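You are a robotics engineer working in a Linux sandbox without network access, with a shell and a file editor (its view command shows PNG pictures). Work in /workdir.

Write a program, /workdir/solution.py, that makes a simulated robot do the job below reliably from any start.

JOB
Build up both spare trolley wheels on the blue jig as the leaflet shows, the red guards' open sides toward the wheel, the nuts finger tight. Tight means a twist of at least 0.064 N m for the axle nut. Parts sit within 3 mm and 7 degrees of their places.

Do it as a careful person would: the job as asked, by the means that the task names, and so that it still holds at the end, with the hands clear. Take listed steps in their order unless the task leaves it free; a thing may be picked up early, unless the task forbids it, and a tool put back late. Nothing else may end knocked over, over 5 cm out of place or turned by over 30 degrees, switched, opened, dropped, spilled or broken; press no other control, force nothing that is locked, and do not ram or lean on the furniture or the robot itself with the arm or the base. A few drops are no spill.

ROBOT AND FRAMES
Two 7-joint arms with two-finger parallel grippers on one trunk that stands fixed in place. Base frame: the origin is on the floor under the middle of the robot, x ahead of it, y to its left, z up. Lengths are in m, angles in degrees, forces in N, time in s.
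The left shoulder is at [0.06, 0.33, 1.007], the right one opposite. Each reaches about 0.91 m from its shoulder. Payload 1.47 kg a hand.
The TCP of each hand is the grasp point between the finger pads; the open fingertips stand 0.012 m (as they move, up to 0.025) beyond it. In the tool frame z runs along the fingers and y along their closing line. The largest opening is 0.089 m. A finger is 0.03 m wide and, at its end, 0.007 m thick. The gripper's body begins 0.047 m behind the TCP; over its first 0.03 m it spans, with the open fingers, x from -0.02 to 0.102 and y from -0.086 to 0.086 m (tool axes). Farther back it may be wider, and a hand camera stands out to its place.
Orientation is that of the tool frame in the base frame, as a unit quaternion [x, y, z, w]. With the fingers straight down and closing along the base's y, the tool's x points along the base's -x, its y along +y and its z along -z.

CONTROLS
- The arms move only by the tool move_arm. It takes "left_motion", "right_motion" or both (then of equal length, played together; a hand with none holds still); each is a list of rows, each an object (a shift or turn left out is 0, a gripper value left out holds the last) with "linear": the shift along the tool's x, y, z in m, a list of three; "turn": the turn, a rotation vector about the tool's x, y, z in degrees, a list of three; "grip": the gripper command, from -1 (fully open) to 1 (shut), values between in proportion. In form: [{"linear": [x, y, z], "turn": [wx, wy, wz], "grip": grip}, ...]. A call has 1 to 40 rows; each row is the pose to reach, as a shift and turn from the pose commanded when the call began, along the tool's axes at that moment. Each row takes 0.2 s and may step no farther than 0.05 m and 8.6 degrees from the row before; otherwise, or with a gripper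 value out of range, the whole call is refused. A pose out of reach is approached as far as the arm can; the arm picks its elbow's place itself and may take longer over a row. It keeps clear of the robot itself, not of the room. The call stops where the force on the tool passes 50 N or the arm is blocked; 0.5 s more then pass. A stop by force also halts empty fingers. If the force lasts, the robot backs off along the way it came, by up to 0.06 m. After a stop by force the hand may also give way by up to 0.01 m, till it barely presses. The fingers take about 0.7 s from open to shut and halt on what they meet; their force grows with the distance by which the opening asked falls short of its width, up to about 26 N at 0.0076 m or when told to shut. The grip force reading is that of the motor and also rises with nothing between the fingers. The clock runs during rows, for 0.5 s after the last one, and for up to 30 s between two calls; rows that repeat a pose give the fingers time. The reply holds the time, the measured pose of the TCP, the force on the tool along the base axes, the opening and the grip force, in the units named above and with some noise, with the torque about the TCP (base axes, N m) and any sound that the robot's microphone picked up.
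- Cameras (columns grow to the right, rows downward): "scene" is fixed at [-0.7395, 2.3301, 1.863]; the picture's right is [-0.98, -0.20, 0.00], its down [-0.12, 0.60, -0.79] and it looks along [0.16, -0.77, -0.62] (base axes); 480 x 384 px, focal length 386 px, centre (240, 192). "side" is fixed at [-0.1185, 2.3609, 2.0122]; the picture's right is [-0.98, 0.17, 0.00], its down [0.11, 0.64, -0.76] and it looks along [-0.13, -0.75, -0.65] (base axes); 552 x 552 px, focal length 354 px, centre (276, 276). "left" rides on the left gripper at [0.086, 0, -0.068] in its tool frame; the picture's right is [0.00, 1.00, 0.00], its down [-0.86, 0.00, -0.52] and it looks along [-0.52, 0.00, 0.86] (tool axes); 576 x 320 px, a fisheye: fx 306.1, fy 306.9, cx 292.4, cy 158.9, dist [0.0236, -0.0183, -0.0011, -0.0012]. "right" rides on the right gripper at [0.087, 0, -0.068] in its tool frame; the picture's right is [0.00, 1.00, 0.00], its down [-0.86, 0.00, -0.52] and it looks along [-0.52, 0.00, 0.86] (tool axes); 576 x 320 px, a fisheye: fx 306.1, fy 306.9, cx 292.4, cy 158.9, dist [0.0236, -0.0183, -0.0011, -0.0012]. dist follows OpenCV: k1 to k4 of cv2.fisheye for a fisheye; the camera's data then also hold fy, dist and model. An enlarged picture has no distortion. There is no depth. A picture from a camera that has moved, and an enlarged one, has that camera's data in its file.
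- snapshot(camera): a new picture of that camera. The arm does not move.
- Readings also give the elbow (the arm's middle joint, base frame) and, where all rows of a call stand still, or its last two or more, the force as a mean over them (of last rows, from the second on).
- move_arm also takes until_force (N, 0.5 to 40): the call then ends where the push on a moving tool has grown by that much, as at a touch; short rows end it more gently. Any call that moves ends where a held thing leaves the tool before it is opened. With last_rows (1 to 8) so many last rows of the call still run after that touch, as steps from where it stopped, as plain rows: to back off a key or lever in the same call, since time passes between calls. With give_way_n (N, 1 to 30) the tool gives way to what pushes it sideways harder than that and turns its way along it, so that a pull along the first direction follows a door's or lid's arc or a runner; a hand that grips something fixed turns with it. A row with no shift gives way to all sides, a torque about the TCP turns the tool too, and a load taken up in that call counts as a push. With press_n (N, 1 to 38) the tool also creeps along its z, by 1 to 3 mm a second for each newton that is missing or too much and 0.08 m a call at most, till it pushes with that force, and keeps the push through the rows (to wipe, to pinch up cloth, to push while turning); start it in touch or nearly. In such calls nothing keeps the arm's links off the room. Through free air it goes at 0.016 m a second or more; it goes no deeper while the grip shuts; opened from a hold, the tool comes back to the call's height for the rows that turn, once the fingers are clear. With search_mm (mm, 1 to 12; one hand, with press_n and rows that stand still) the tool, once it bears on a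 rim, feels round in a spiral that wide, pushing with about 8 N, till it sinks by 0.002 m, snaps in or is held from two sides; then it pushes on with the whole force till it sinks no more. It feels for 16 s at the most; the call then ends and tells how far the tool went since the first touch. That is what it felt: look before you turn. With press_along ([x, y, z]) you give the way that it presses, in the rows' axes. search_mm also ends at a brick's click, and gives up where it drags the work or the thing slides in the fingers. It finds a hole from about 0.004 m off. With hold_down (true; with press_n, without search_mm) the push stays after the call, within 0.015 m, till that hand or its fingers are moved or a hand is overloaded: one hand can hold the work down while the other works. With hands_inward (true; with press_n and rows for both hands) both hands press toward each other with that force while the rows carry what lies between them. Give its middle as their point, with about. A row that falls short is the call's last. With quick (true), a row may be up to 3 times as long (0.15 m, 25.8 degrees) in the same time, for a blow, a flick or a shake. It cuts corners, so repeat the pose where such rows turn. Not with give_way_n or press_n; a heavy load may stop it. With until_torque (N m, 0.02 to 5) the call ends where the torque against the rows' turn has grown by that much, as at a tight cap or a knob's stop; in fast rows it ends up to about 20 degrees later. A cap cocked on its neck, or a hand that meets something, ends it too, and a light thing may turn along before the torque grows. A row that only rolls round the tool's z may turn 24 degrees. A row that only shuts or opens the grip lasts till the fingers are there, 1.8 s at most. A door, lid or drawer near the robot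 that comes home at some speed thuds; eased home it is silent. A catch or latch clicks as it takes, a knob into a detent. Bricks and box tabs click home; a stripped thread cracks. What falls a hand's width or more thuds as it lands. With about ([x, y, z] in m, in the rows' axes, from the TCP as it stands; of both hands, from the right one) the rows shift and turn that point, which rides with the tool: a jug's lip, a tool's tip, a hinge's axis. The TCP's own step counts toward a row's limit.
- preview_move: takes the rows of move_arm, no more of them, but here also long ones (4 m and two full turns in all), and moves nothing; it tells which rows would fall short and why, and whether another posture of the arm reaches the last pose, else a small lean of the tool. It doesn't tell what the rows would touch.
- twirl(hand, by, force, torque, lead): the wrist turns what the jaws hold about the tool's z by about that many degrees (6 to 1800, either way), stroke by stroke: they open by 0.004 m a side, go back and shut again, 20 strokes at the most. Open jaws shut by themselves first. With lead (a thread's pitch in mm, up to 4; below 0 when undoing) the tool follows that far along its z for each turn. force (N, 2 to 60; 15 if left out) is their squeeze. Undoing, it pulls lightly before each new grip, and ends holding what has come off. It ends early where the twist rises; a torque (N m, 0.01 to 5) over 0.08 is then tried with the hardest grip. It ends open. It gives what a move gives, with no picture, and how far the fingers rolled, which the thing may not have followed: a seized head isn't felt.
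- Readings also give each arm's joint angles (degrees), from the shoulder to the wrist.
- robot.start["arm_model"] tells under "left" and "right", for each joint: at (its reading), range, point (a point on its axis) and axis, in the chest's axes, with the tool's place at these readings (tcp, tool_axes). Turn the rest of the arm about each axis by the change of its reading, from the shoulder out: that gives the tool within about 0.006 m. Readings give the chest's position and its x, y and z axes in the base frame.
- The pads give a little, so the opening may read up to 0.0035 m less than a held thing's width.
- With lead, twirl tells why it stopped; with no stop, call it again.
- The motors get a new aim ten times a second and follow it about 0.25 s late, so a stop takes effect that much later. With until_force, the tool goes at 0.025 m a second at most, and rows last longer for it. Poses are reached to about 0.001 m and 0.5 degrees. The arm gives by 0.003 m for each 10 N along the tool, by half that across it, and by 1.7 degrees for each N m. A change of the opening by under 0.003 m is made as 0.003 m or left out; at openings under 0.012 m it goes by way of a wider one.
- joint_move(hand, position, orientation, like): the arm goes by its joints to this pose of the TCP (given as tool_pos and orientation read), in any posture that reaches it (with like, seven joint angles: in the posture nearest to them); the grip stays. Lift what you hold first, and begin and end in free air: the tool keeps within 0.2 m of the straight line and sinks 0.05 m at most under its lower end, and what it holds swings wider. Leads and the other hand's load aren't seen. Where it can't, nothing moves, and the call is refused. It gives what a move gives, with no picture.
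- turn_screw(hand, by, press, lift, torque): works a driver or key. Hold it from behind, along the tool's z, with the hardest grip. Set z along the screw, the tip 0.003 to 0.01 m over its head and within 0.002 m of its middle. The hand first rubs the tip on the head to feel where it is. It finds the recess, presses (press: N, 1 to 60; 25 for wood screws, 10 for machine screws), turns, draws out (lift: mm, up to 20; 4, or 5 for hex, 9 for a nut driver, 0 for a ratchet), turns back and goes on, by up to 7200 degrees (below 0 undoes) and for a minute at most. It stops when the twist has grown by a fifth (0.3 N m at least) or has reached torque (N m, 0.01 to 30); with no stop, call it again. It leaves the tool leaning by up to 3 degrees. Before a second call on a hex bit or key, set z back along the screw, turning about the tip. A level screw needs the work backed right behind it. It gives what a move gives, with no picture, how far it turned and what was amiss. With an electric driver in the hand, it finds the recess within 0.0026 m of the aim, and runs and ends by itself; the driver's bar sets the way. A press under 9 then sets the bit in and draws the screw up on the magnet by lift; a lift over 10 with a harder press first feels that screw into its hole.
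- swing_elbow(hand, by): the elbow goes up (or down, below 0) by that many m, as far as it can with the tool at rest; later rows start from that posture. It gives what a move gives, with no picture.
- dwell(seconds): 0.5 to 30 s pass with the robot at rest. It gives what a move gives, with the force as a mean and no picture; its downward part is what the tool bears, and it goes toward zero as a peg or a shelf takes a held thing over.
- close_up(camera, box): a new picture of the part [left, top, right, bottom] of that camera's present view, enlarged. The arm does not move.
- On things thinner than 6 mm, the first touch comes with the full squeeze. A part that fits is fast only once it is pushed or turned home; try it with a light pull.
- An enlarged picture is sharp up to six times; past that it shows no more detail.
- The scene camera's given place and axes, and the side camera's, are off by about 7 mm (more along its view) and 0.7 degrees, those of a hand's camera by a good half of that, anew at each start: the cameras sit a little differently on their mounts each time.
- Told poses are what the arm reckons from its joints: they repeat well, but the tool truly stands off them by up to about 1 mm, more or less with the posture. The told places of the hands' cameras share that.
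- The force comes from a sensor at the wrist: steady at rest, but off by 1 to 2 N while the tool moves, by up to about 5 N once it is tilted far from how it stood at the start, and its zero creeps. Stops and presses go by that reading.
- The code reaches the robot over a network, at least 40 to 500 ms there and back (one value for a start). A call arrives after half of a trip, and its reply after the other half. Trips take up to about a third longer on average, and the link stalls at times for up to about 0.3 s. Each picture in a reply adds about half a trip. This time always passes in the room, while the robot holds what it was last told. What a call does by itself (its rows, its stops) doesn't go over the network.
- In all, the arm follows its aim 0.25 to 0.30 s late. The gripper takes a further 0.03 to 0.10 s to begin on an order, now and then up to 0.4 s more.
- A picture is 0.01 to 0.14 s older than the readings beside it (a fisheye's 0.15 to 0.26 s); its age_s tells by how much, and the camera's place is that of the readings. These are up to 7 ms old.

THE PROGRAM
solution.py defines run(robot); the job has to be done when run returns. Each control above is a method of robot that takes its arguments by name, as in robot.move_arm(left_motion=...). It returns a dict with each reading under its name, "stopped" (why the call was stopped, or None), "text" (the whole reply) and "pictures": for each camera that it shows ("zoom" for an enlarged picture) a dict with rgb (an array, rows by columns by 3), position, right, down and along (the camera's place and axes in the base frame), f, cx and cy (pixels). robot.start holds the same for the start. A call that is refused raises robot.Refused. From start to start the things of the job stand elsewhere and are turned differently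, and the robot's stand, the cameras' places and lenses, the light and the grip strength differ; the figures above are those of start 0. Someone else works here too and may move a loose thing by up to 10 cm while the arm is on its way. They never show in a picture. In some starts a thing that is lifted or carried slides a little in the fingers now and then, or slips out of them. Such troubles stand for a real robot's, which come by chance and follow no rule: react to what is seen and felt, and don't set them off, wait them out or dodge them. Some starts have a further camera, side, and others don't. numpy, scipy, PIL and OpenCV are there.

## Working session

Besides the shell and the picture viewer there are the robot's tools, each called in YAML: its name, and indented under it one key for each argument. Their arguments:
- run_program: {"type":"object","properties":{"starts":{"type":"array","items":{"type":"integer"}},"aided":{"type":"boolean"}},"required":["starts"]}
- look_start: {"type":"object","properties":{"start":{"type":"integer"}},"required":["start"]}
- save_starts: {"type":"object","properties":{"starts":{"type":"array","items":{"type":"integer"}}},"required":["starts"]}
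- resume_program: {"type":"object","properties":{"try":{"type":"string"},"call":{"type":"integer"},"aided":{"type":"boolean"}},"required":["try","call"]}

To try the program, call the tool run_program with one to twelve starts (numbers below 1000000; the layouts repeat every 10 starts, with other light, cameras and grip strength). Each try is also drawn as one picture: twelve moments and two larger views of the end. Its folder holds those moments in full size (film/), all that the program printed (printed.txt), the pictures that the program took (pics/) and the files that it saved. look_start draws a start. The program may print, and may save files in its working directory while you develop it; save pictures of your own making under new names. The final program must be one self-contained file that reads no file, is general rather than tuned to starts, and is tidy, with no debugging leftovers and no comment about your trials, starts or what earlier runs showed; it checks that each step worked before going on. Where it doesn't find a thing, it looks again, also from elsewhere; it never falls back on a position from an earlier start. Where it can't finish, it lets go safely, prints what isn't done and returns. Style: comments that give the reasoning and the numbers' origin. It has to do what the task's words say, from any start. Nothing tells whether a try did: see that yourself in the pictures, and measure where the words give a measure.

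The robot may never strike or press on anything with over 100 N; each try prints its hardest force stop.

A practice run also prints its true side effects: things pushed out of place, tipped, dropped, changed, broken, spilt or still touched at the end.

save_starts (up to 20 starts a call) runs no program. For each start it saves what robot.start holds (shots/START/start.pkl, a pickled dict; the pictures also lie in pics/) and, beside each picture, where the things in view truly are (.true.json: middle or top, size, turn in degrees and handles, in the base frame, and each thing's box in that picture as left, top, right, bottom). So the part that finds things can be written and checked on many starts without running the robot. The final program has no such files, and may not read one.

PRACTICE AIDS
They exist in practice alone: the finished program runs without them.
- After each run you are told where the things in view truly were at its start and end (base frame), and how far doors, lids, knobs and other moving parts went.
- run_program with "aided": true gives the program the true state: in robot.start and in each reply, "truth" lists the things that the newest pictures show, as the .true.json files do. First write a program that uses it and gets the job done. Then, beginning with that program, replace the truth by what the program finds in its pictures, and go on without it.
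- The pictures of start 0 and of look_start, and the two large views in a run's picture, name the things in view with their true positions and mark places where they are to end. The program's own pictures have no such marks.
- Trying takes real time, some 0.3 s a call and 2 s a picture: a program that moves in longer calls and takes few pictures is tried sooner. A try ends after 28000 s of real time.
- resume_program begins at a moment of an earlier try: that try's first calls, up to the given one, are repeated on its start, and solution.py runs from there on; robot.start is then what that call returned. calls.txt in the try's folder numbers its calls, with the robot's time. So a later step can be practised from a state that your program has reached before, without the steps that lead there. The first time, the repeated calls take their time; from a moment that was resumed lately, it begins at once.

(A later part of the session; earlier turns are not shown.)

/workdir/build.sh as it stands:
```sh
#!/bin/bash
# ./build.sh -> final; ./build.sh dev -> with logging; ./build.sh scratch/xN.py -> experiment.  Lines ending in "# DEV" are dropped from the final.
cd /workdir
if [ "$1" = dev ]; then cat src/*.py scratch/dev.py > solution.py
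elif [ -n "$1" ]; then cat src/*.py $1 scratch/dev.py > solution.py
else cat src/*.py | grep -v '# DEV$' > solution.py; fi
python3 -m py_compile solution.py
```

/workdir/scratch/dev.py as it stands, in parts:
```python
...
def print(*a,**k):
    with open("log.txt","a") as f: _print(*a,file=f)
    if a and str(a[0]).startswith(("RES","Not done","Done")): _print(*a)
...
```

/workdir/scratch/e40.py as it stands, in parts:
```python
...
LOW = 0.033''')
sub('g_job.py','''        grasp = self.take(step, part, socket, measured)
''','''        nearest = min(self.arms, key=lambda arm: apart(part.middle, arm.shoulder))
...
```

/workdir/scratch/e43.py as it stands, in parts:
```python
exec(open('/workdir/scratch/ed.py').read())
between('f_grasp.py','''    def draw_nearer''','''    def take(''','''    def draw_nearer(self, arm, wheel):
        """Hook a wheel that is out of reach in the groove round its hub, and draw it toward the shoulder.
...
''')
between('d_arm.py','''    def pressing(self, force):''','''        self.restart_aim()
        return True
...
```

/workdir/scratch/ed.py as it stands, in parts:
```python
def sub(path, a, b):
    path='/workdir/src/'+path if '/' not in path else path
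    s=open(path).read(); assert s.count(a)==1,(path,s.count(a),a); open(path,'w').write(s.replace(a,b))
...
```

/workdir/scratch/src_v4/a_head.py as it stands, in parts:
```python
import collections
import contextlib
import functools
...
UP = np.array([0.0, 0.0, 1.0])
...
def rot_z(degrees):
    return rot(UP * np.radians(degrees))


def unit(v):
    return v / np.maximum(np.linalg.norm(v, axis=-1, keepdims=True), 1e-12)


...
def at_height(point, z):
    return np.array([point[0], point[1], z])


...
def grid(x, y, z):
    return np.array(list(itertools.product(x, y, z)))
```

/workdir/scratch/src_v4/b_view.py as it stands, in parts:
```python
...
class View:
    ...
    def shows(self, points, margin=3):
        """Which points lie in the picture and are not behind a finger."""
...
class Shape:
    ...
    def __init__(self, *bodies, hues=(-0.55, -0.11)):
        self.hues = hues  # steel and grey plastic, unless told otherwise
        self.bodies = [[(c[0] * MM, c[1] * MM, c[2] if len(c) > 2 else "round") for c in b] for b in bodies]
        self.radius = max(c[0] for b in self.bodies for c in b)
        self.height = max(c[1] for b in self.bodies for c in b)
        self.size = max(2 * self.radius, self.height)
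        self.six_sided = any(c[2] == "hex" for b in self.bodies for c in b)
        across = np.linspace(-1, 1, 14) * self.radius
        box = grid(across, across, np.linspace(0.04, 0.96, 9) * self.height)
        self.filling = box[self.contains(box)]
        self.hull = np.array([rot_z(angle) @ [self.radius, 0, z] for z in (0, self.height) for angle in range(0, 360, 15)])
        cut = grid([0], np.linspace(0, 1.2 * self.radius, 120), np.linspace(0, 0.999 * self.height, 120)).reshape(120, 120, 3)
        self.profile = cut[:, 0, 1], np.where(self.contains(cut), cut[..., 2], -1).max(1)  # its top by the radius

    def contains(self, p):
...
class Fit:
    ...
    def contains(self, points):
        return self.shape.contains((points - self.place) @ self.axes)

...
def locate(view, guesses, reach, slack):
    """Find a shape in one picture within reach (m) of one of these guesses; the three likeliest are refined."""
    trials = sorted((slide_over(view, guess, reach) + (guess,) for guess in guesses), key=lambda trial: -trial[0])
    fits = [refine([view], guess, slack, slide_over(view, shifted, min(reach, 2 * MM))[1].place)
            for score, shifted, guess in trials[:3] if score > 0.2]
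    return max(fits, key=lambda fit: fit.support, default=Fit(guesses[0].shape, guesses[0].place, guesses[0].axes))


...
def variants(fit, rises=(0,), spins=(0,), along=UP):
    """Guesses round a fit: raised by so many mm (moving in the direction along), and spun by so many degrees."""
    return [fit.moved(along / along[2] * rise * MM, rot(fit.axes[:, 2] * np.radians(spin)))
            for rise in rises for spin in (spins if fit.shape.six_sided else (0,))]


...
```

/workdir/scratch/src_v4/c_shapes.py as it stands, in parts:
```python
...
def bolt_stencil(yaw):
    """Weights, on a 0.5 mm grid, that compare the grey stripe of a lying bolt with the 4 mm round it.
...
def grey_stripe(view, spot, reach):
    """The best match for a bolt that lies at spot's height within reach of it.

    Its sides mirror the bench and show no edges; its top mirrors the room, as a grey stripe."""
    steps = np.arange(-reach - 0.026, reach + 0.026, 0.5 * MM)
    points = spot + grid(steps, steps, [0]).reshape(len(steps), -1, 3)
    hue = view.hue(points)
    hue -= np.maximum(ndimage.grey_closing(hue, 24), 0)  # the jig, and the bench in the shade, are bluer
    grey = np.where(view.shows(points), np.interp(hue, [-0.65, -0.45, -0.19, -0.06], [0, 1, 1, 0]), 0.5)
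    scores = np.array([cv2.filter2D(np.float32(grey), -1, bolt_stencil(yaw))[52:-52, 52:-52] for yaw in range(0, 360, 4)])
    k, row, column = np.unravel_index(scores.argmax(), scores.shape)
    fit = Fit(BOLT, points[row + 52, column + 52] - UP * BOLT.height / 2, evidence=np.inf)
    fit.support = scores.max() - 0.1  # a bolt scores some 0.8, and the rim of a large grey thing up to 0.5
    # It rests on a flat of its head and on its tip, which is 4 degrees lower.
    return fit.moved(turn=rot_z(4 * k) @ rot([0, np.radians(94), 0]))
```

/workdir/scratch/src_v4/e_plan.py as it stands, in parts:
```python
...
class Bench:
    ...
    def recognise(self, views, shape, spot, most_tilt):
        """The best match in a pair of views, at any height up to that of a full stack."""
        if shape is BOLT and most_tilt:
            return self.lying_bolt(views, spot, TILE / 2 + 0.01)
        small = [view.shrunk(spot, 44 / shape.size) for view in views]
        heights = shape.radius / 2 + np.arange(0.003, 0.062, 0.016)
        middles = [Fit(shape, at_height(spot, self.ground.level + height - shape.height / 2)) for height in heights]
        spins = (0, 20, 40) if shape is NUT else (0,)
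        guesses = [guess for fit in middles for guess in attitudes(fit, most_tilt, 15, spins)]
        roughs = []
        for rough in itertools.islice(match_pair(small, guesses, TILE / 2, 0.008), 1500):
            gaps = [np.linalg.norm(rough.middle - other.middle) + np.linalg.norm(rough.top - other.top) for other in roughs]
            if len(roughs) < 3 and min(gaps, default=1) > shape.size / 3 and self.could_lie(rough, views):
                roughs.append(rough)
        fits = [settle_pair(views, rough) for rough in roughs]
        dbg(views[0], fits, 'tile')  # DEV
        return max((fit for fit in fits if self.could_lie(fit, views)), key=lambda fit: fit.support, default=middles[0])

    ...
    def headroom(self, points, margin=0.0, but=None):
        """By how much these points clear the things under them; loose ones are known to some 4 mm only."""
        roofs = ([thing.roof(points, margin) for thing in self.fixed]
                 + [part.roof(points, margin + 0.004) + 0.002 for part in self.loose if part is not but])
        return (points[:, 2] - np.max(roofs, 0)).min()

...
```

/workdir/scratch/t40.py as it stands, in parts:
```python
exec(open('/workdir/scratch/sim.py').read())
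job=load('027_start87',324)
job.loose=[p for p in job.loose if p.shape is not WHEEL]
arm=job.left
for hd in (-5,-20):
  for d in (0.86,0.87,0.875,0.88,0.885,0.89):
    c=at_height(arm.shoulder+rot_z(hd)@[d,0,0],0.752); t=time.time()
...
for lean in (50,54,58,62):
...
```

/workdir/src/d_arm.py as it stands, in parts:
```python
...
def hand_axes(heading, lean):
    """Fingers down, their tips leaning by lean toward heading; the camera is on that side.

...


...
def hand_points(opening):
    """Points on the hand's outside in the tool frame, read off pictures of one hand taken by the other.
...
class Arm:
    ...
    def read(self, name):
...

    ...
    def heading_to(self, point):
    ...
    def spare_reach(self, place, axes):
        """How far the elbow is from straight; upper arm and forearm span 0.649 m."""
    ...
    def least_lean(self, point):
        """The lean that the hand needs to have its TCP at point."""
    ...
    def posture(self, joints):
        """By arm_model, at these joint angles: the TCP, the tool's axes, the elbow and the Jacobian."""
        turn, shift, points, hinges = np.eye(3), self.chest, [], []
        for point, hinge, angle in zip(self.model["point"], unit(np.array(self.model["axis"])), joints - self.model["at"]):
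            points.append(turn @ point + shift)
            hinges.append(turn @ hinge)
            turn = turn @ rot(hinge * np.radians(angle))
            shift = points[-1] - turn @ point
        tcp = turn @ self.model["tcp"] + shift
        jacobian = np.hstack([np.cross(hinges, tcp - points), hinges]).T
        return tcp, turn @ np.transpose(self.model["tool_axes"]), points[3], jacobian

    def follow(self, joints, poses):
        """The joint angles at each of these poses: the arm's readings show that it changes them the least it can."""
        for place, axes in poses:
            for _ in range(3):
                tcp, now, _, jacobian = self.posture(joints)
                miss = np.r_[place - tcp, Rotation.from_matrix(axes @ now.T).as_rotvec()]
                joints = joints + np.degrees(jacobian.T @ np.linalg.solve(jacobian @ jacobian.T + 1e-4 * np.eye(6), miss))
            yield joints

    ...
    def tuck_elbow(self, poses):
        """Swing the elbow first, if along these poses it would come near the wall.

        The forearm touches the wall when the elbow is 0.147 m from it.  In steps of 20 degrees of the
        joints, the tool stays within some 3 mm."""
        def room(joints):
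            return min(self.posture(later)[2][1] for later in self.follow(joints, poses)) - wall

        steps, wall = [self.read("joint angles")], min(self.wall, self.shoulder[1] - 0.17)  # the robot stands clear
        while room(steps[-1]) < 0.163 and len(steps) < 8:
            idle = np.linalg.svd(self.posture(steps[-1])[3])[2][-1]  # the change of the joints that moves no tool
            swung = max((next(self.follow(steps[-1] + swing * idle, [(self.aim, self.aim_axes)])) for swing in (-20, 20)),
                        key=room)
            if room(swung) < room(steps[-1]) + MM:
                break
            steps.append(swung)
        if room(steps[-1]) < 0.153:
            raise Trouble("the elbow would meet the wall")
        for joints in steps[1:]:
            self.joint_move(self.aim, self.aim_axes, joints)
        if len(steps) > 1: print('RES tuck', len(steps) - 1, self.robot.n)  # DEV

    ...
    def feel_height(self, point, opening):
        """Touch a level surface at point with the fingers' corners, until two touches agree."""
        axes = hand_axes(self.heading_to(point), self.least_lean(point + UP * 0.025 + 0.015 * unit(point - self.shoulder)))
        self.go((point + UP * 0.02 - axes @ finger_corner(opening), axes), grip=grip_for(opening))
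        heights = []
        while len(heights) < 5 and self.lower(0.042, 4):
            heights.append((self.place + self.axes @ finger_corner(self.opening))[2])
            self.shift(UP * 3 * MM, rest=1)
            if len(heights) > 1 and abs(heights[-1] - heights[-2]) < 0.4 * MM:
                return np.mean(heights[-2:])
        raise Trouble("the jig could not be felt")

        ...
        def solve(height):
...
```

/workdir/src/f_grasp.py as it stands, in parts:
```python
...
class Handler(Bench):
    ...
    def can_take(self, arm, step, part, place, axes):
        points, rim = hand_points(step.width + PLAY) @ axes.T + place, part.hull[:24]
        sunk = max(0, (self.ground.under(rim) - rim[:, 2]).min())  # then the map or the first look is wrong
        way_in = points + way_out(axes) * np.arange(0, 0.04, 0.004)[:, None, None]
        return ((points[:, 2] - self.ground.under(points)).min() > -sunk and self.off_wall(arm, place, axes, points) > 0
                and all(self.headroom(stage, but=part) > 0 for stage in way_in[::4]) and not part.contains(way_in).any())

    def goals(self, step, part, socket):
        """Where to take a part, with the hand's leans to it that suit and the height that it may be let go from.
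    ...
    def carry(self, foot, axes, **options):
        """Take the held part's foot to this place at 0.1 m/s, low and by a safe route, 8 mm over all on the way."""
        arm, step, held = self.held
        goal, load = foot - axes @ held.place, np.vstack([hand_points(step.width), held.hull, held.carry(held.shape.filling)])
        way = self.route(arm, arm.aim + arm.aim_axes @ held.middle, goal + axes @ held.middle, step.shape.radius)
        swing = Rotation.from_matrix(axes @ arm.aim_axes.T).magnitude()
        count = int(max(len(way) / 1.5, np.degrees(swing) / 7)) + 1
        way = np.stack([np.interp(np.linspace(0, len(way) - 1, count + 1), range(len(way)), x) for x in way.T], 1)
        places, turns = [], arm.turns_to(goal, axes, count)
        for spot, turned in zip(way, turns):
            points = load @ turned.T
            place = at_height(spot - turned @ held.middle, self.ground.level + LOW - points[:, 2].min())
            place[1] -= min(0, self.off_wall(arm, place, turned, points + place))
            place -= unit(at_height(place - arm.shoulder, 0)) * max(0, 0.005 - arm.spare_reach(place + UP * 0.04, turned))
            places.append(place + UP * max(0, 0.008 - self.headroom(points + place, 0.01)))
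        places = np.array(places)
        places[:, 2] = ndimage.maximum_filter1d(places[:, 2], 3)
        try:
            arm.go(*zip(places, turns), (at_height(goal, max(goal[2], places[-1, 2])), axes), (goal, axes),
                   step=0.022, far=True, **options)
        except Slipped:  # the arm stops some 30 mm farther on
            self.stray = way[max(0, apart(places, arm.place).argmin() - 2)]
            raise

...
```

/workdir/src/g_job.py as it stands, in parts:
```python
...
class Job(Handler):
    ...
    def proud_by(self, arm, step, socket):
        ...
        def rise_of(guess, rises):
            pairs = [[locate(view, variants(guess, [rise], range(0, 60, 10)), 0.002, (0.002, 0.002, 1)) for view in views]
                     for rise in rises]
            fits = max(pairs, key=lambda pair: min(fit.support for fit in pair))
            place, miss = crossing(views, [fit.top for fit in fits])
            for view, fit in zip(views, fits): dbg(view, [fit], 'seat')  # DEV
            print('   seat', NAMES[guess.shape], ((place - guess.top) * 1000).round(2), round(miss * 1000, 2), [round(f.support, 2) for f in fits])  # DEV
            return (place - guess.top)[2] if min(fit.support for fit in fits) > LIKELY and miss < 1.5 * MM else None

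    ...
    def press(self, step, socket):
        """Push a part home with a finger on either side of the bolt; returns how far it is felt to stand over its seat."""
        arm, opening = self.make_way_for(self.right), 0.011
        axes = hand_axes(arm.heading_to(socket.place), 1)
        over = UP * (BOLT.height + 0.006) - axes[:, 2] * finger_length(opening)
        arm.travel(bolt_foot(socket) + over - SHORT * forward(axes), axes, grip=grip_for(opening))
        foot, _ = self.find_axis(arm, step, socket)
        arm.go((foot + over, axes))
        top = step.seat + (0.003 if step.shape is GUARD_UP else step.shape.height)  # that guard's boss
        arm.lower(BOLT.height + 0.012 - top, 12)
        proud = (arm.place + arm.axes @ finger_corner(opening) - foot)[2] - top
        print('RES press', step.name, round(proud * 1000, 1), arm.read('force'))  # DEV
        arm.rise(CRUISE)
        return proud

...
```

```bash
cd /workdir; cat > scratch/e44.py <<'E'
exec(open('/workdir/scratch/ed.py').read())
sub('a_head.py','''import collections
''','''"""Builds up two trolley wheels on the blue jig, in the order of the leaflet.

The parts are found by laying models of their edges over enlarged pictures from the hand cameras, which are first
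calibrated on the jig's sockets.  Each part is gripped, carried low, aimed by a look at it and at the bolt, lowered
until it touches, and then checked by sight or by touch.  A part that slips or was moved is sought and taken again.
The nuts are run down until the wrist reads the twist that the job asks for, with a margin.

Lengths are in m and angles in degrees, in the base frame; a pose is a place and a matrix whose columns are its axes.
"""
import collections
''')
sub('b_view.py','''        self.hull = np.array([rot_z(angle) @ [self.radius, 0, z] for z in (0, self.height) for angle in range(0, 360, 15)])
        cut = grid([0], np.linspace(0, 1.2 * self.radius, 120), np.linspace(0, 0.999 * self.height, 120)).reshape(120, 120, 3)
''','''        self.hull = np.array([rot_z(a) @ [self.radius, 0, z] for z in (0, self.height) for a in range(0, 360, 15)])
        steps = np.linspace(0, 1, 120)
        cut = grid([0], 1.2 * self.radius * steps, 0.999 * self.height * steps).reshape(120, 120, 3)
''')
sub('c_shapes.py','''    grey = np.where(view.shows(points), np.interp(hue, [-0.65, -0.45, -0.19, -0.06], [0, 1, 1, 0]), 0.5)
    scores = np.array([cv2.filter2D(np.float32(grey), -1, bolt_stencil(yaw))[52:-52, 52:-52] for yaw in range(0, 360, 4)])
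''','''    grey = np.float32(np.where(view.shows(points), np.interp(hue, [-0.65, -0.45, -0.19, -0.06], [0, 1, 1, 0]), 0.5))
    scores = np.array([cv2.filter2D(grey, -1, bolt_stencil(yaw))[52:-52, 52:-52] for yaw in range(0, 360, 4)])
''')
sub('d_arm.py','''        turn, shift, points, hinges = np.eye(3), self.chest, [], []
        for point, hinge, angle in zip(self.model["point"], unit(np.array(self.model["axis"])), joints - self.model["at"]):
''','''        model, turn, shift, points, hinges = self.model, np.eye(3), self.chest, [], []
        for point, hinge, angle in zip(model["point"], unit(np.array(model["axis"])), joints - model["at"]):
''')
sub('d_arm.py','''        tcp = turn @ self.model["tcp"] + shift''','''        tcp = turn @ model["tcp"] + shift''')
sub('d_arm.py','''np.transpose(self.model["tool_axes"])''','''np.transpose(model["tool_axes"])''')
sub('d_arm.py','''                joints = joints + np.degrees(jacobian.T @ np.linalg.solve(jacobian @ jacobian.T + 1e-4 * np.eye(6), miss))
''','''                damped = jacobian @ jacobian.T + 1e-4 * np.eye(6)
                joints = joints + np.degrees(jacobian.T @ np.linalg.solve(damped, miss))
''')
sub('d_arm.py','''the arm's readings show that it changes them the least it can."""''','''the arm changes them the least that it can."""''')
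sub('d_arm.py','''            swung = max((next(self.follow(steps[-1] + swing * idle, [(self.aim, self.aim_axes)])) for swing in (-20, 20)),
                        key=room)
''','''            swings = [next(self.follow(steps[-1] + by * idle, [(self.aim, self.aim_axes)])) for by in (-20, 20)]
            swung = max(swings, key=room)
''')
sub('d_arm.py','''        axes = hand_axes(self.heading_to(point), self.least_lean(point + UP * 0.025 + 0.015 * unit(point - self.shoulder)))
''','''        tcp = point + UP * 0.025 + 0.015 * unit(point - self.shoulder)
        axes = hand_axes(self.heading_to(point), self.least_lean(tcp))
''')
sub('e_plan.py','''            gaps = [np.linalg.norm(rough.middle - other.middle) + np.linalg.norm(rough.top - other.top) for other in roughs]
''','''            gaps = [np.linalg.norm(rough.middle - kept.middle) + np.linalg.norm(rough.top - kept.top)
                    for kept in roughs]
''')
sub('f_grasp.py','''                and all(self.headroom(stage, but=part) > 0 for stage in way_in[::4]) and not part.contains(way_in).any())
''','''                and all(self.headroom(stage, but=part) > 0 for stage in way_in[::4])
                and not part.contains(way_in).any())
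''')
sub('f_grasp.py','''        goal, load = foot - axes @ held.place, np.vstack([hand_points(step.width), held.hull, held.carry(held.shape.filling)])
''','''        goal = foot - axes @ held.place
        load = np.vstack([hand_points(step.width), held.hull, held.carry(held.shape.filling)])
''')
sub('f_grasp.py','''            place -= unit(at_height(place - arm.shoulder, 0)) * max(0, 0.005 - arm.spare_reach(place + UP * 0.04, turned))
''','''            too_far = max(0, 0.005 - arm.spare_reach(place + UP * 0.04, turned))
            place -= unit(at_height(place - arm.shoulder, 0)) * too_far
''')
sub('g_job.py','''            pairs = [[locate(view, variants(guess, [rise], range(0, 60, 10)), 0.002, (0.002, 0.002, 1)) for view in views]
                     for rise in rises]
''','''            pairs = [[locate(view, variants(guess, [rise], range(0, 60, 10)), 0.002, (0.002, 0.002, 1))
                      for view in views] for rise in rises]
''')
sub('g_job.py','''"""Push a part home with a finger on either side of the bolt; returns how far it is felt to stand over its seat."""''','''"""Push a part home with a finger on either side of the bolt; returns its felt height over its seat."""''')
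E
python3 scratch/e44.py; ./build.sh; awk 'length>120{print FILENAME": "FNR": "length": "$0}' solution.py; python3 - <<'E'
import ast,re
s=open('/workdir/solution.py').read(); t=ast.parse(s)
names=[n.name for n in ast.walk(t) if isinstance(n,(ast.FunctionDef,ast.ClassDef))]+[x.id for n in t.body if isinstance(n,ast.Assign) for tg in n.targets for x in ast.walk(tg) if isinstance(x,ast.Name)]
print([n for n in set(names) if len(re.findall(r'\b'+n+r'\b',s))<2])
attrs=set(re.findall(r'self\.(\w+)',s)); print([a for a in attrs if len(re.findall(r'\.'+a+r'\b',s))<2 and 'def '+a not in s])
E
grep -n -B3 -A1 "^# -----" solution.py | grep -v "^--" | cut -c1-90 | head -60; python3 scratch/t40.py | head -4
```

```text
[]
[]
59-    return np.array(list(itertools.product(x, y, z)))
60-
61-
62:# ---------------------------------------------------------------- pictures
63-
169-    return np.stack(values, -1).reshape(uv.shape[:-1] + (-1,))
170-
171-
172:# ---------------------------------------------------------------- edge models
173-
449-        fits.append(fit)
450-    return max(fits, key=lambda fit: fit.support, default=rough)
451-
452:# ---------------------------------------------------------------- the parts
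453-# Sizes in mm, measured in enlarged pictures from several sides (M8 bolt, 608 bearing)
511-    # It rests on a flat of its head and on its tip, which is 4 degrees lower.
512-    return fit.moved(turn=rot_z(4 * k) @ rot([0, np.radians(94), 0]))
513-
514:# ---------------------------------------------------------------- the arms
515-
885-        self.go((self.aim, hand_axes(heading + 75 * self.outward, 0)), rest=0)
886-        return solve(self.feel_height(socket.top, 0.02))
887-
888:# ---------------------------------------------------------------- the bench
889-
1158-        way = ndimage.uniform_filter1d(points.reshape(-1, 3)[cells], 3, axis=0, mode=
1159-        return np.vstack([at_height(start, ground.level), way[1:-1], at_height(goal, 
1160-
1161:# ---------------------------------------------------------------- taking and carryin
1162-
1418-        self.loose[-1].support = 1.0
1419-        arm.rise(self.cruise())
1420-
1421:# ---------------------------------------------------------------- the job
1422-
   plan left turn -0 lean 42 awk 42; end turn -0 lean 42 jig [-24.5   0.   37.9]
-5 0.86 ['jig'] 0.2
   plan left turn -0 lean 48 awk 48; end turn 0 lean 48 jig [-26.    0.   36.6]
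-5 0.87 ['jig'] 0.3
```

```bash
cd /workdir; for f in c_shapes d_arm e_plan f_grasp g_job; do sed -i '1i\\' src/$f.py; done; head -4 src/c_shapes.py | cat -A | cut -c1-60; rm -rf scratch/src_v5; cp -r src scratch/src_v5; ./build.sh dev; df -h /workdir | tail -1
```

```text
$
$
# ----------------------------------------------------------
# Sizes in mm, measured in enlarged pictures from several si
/dev/vda        252G  4.3G   77G   6% /
```

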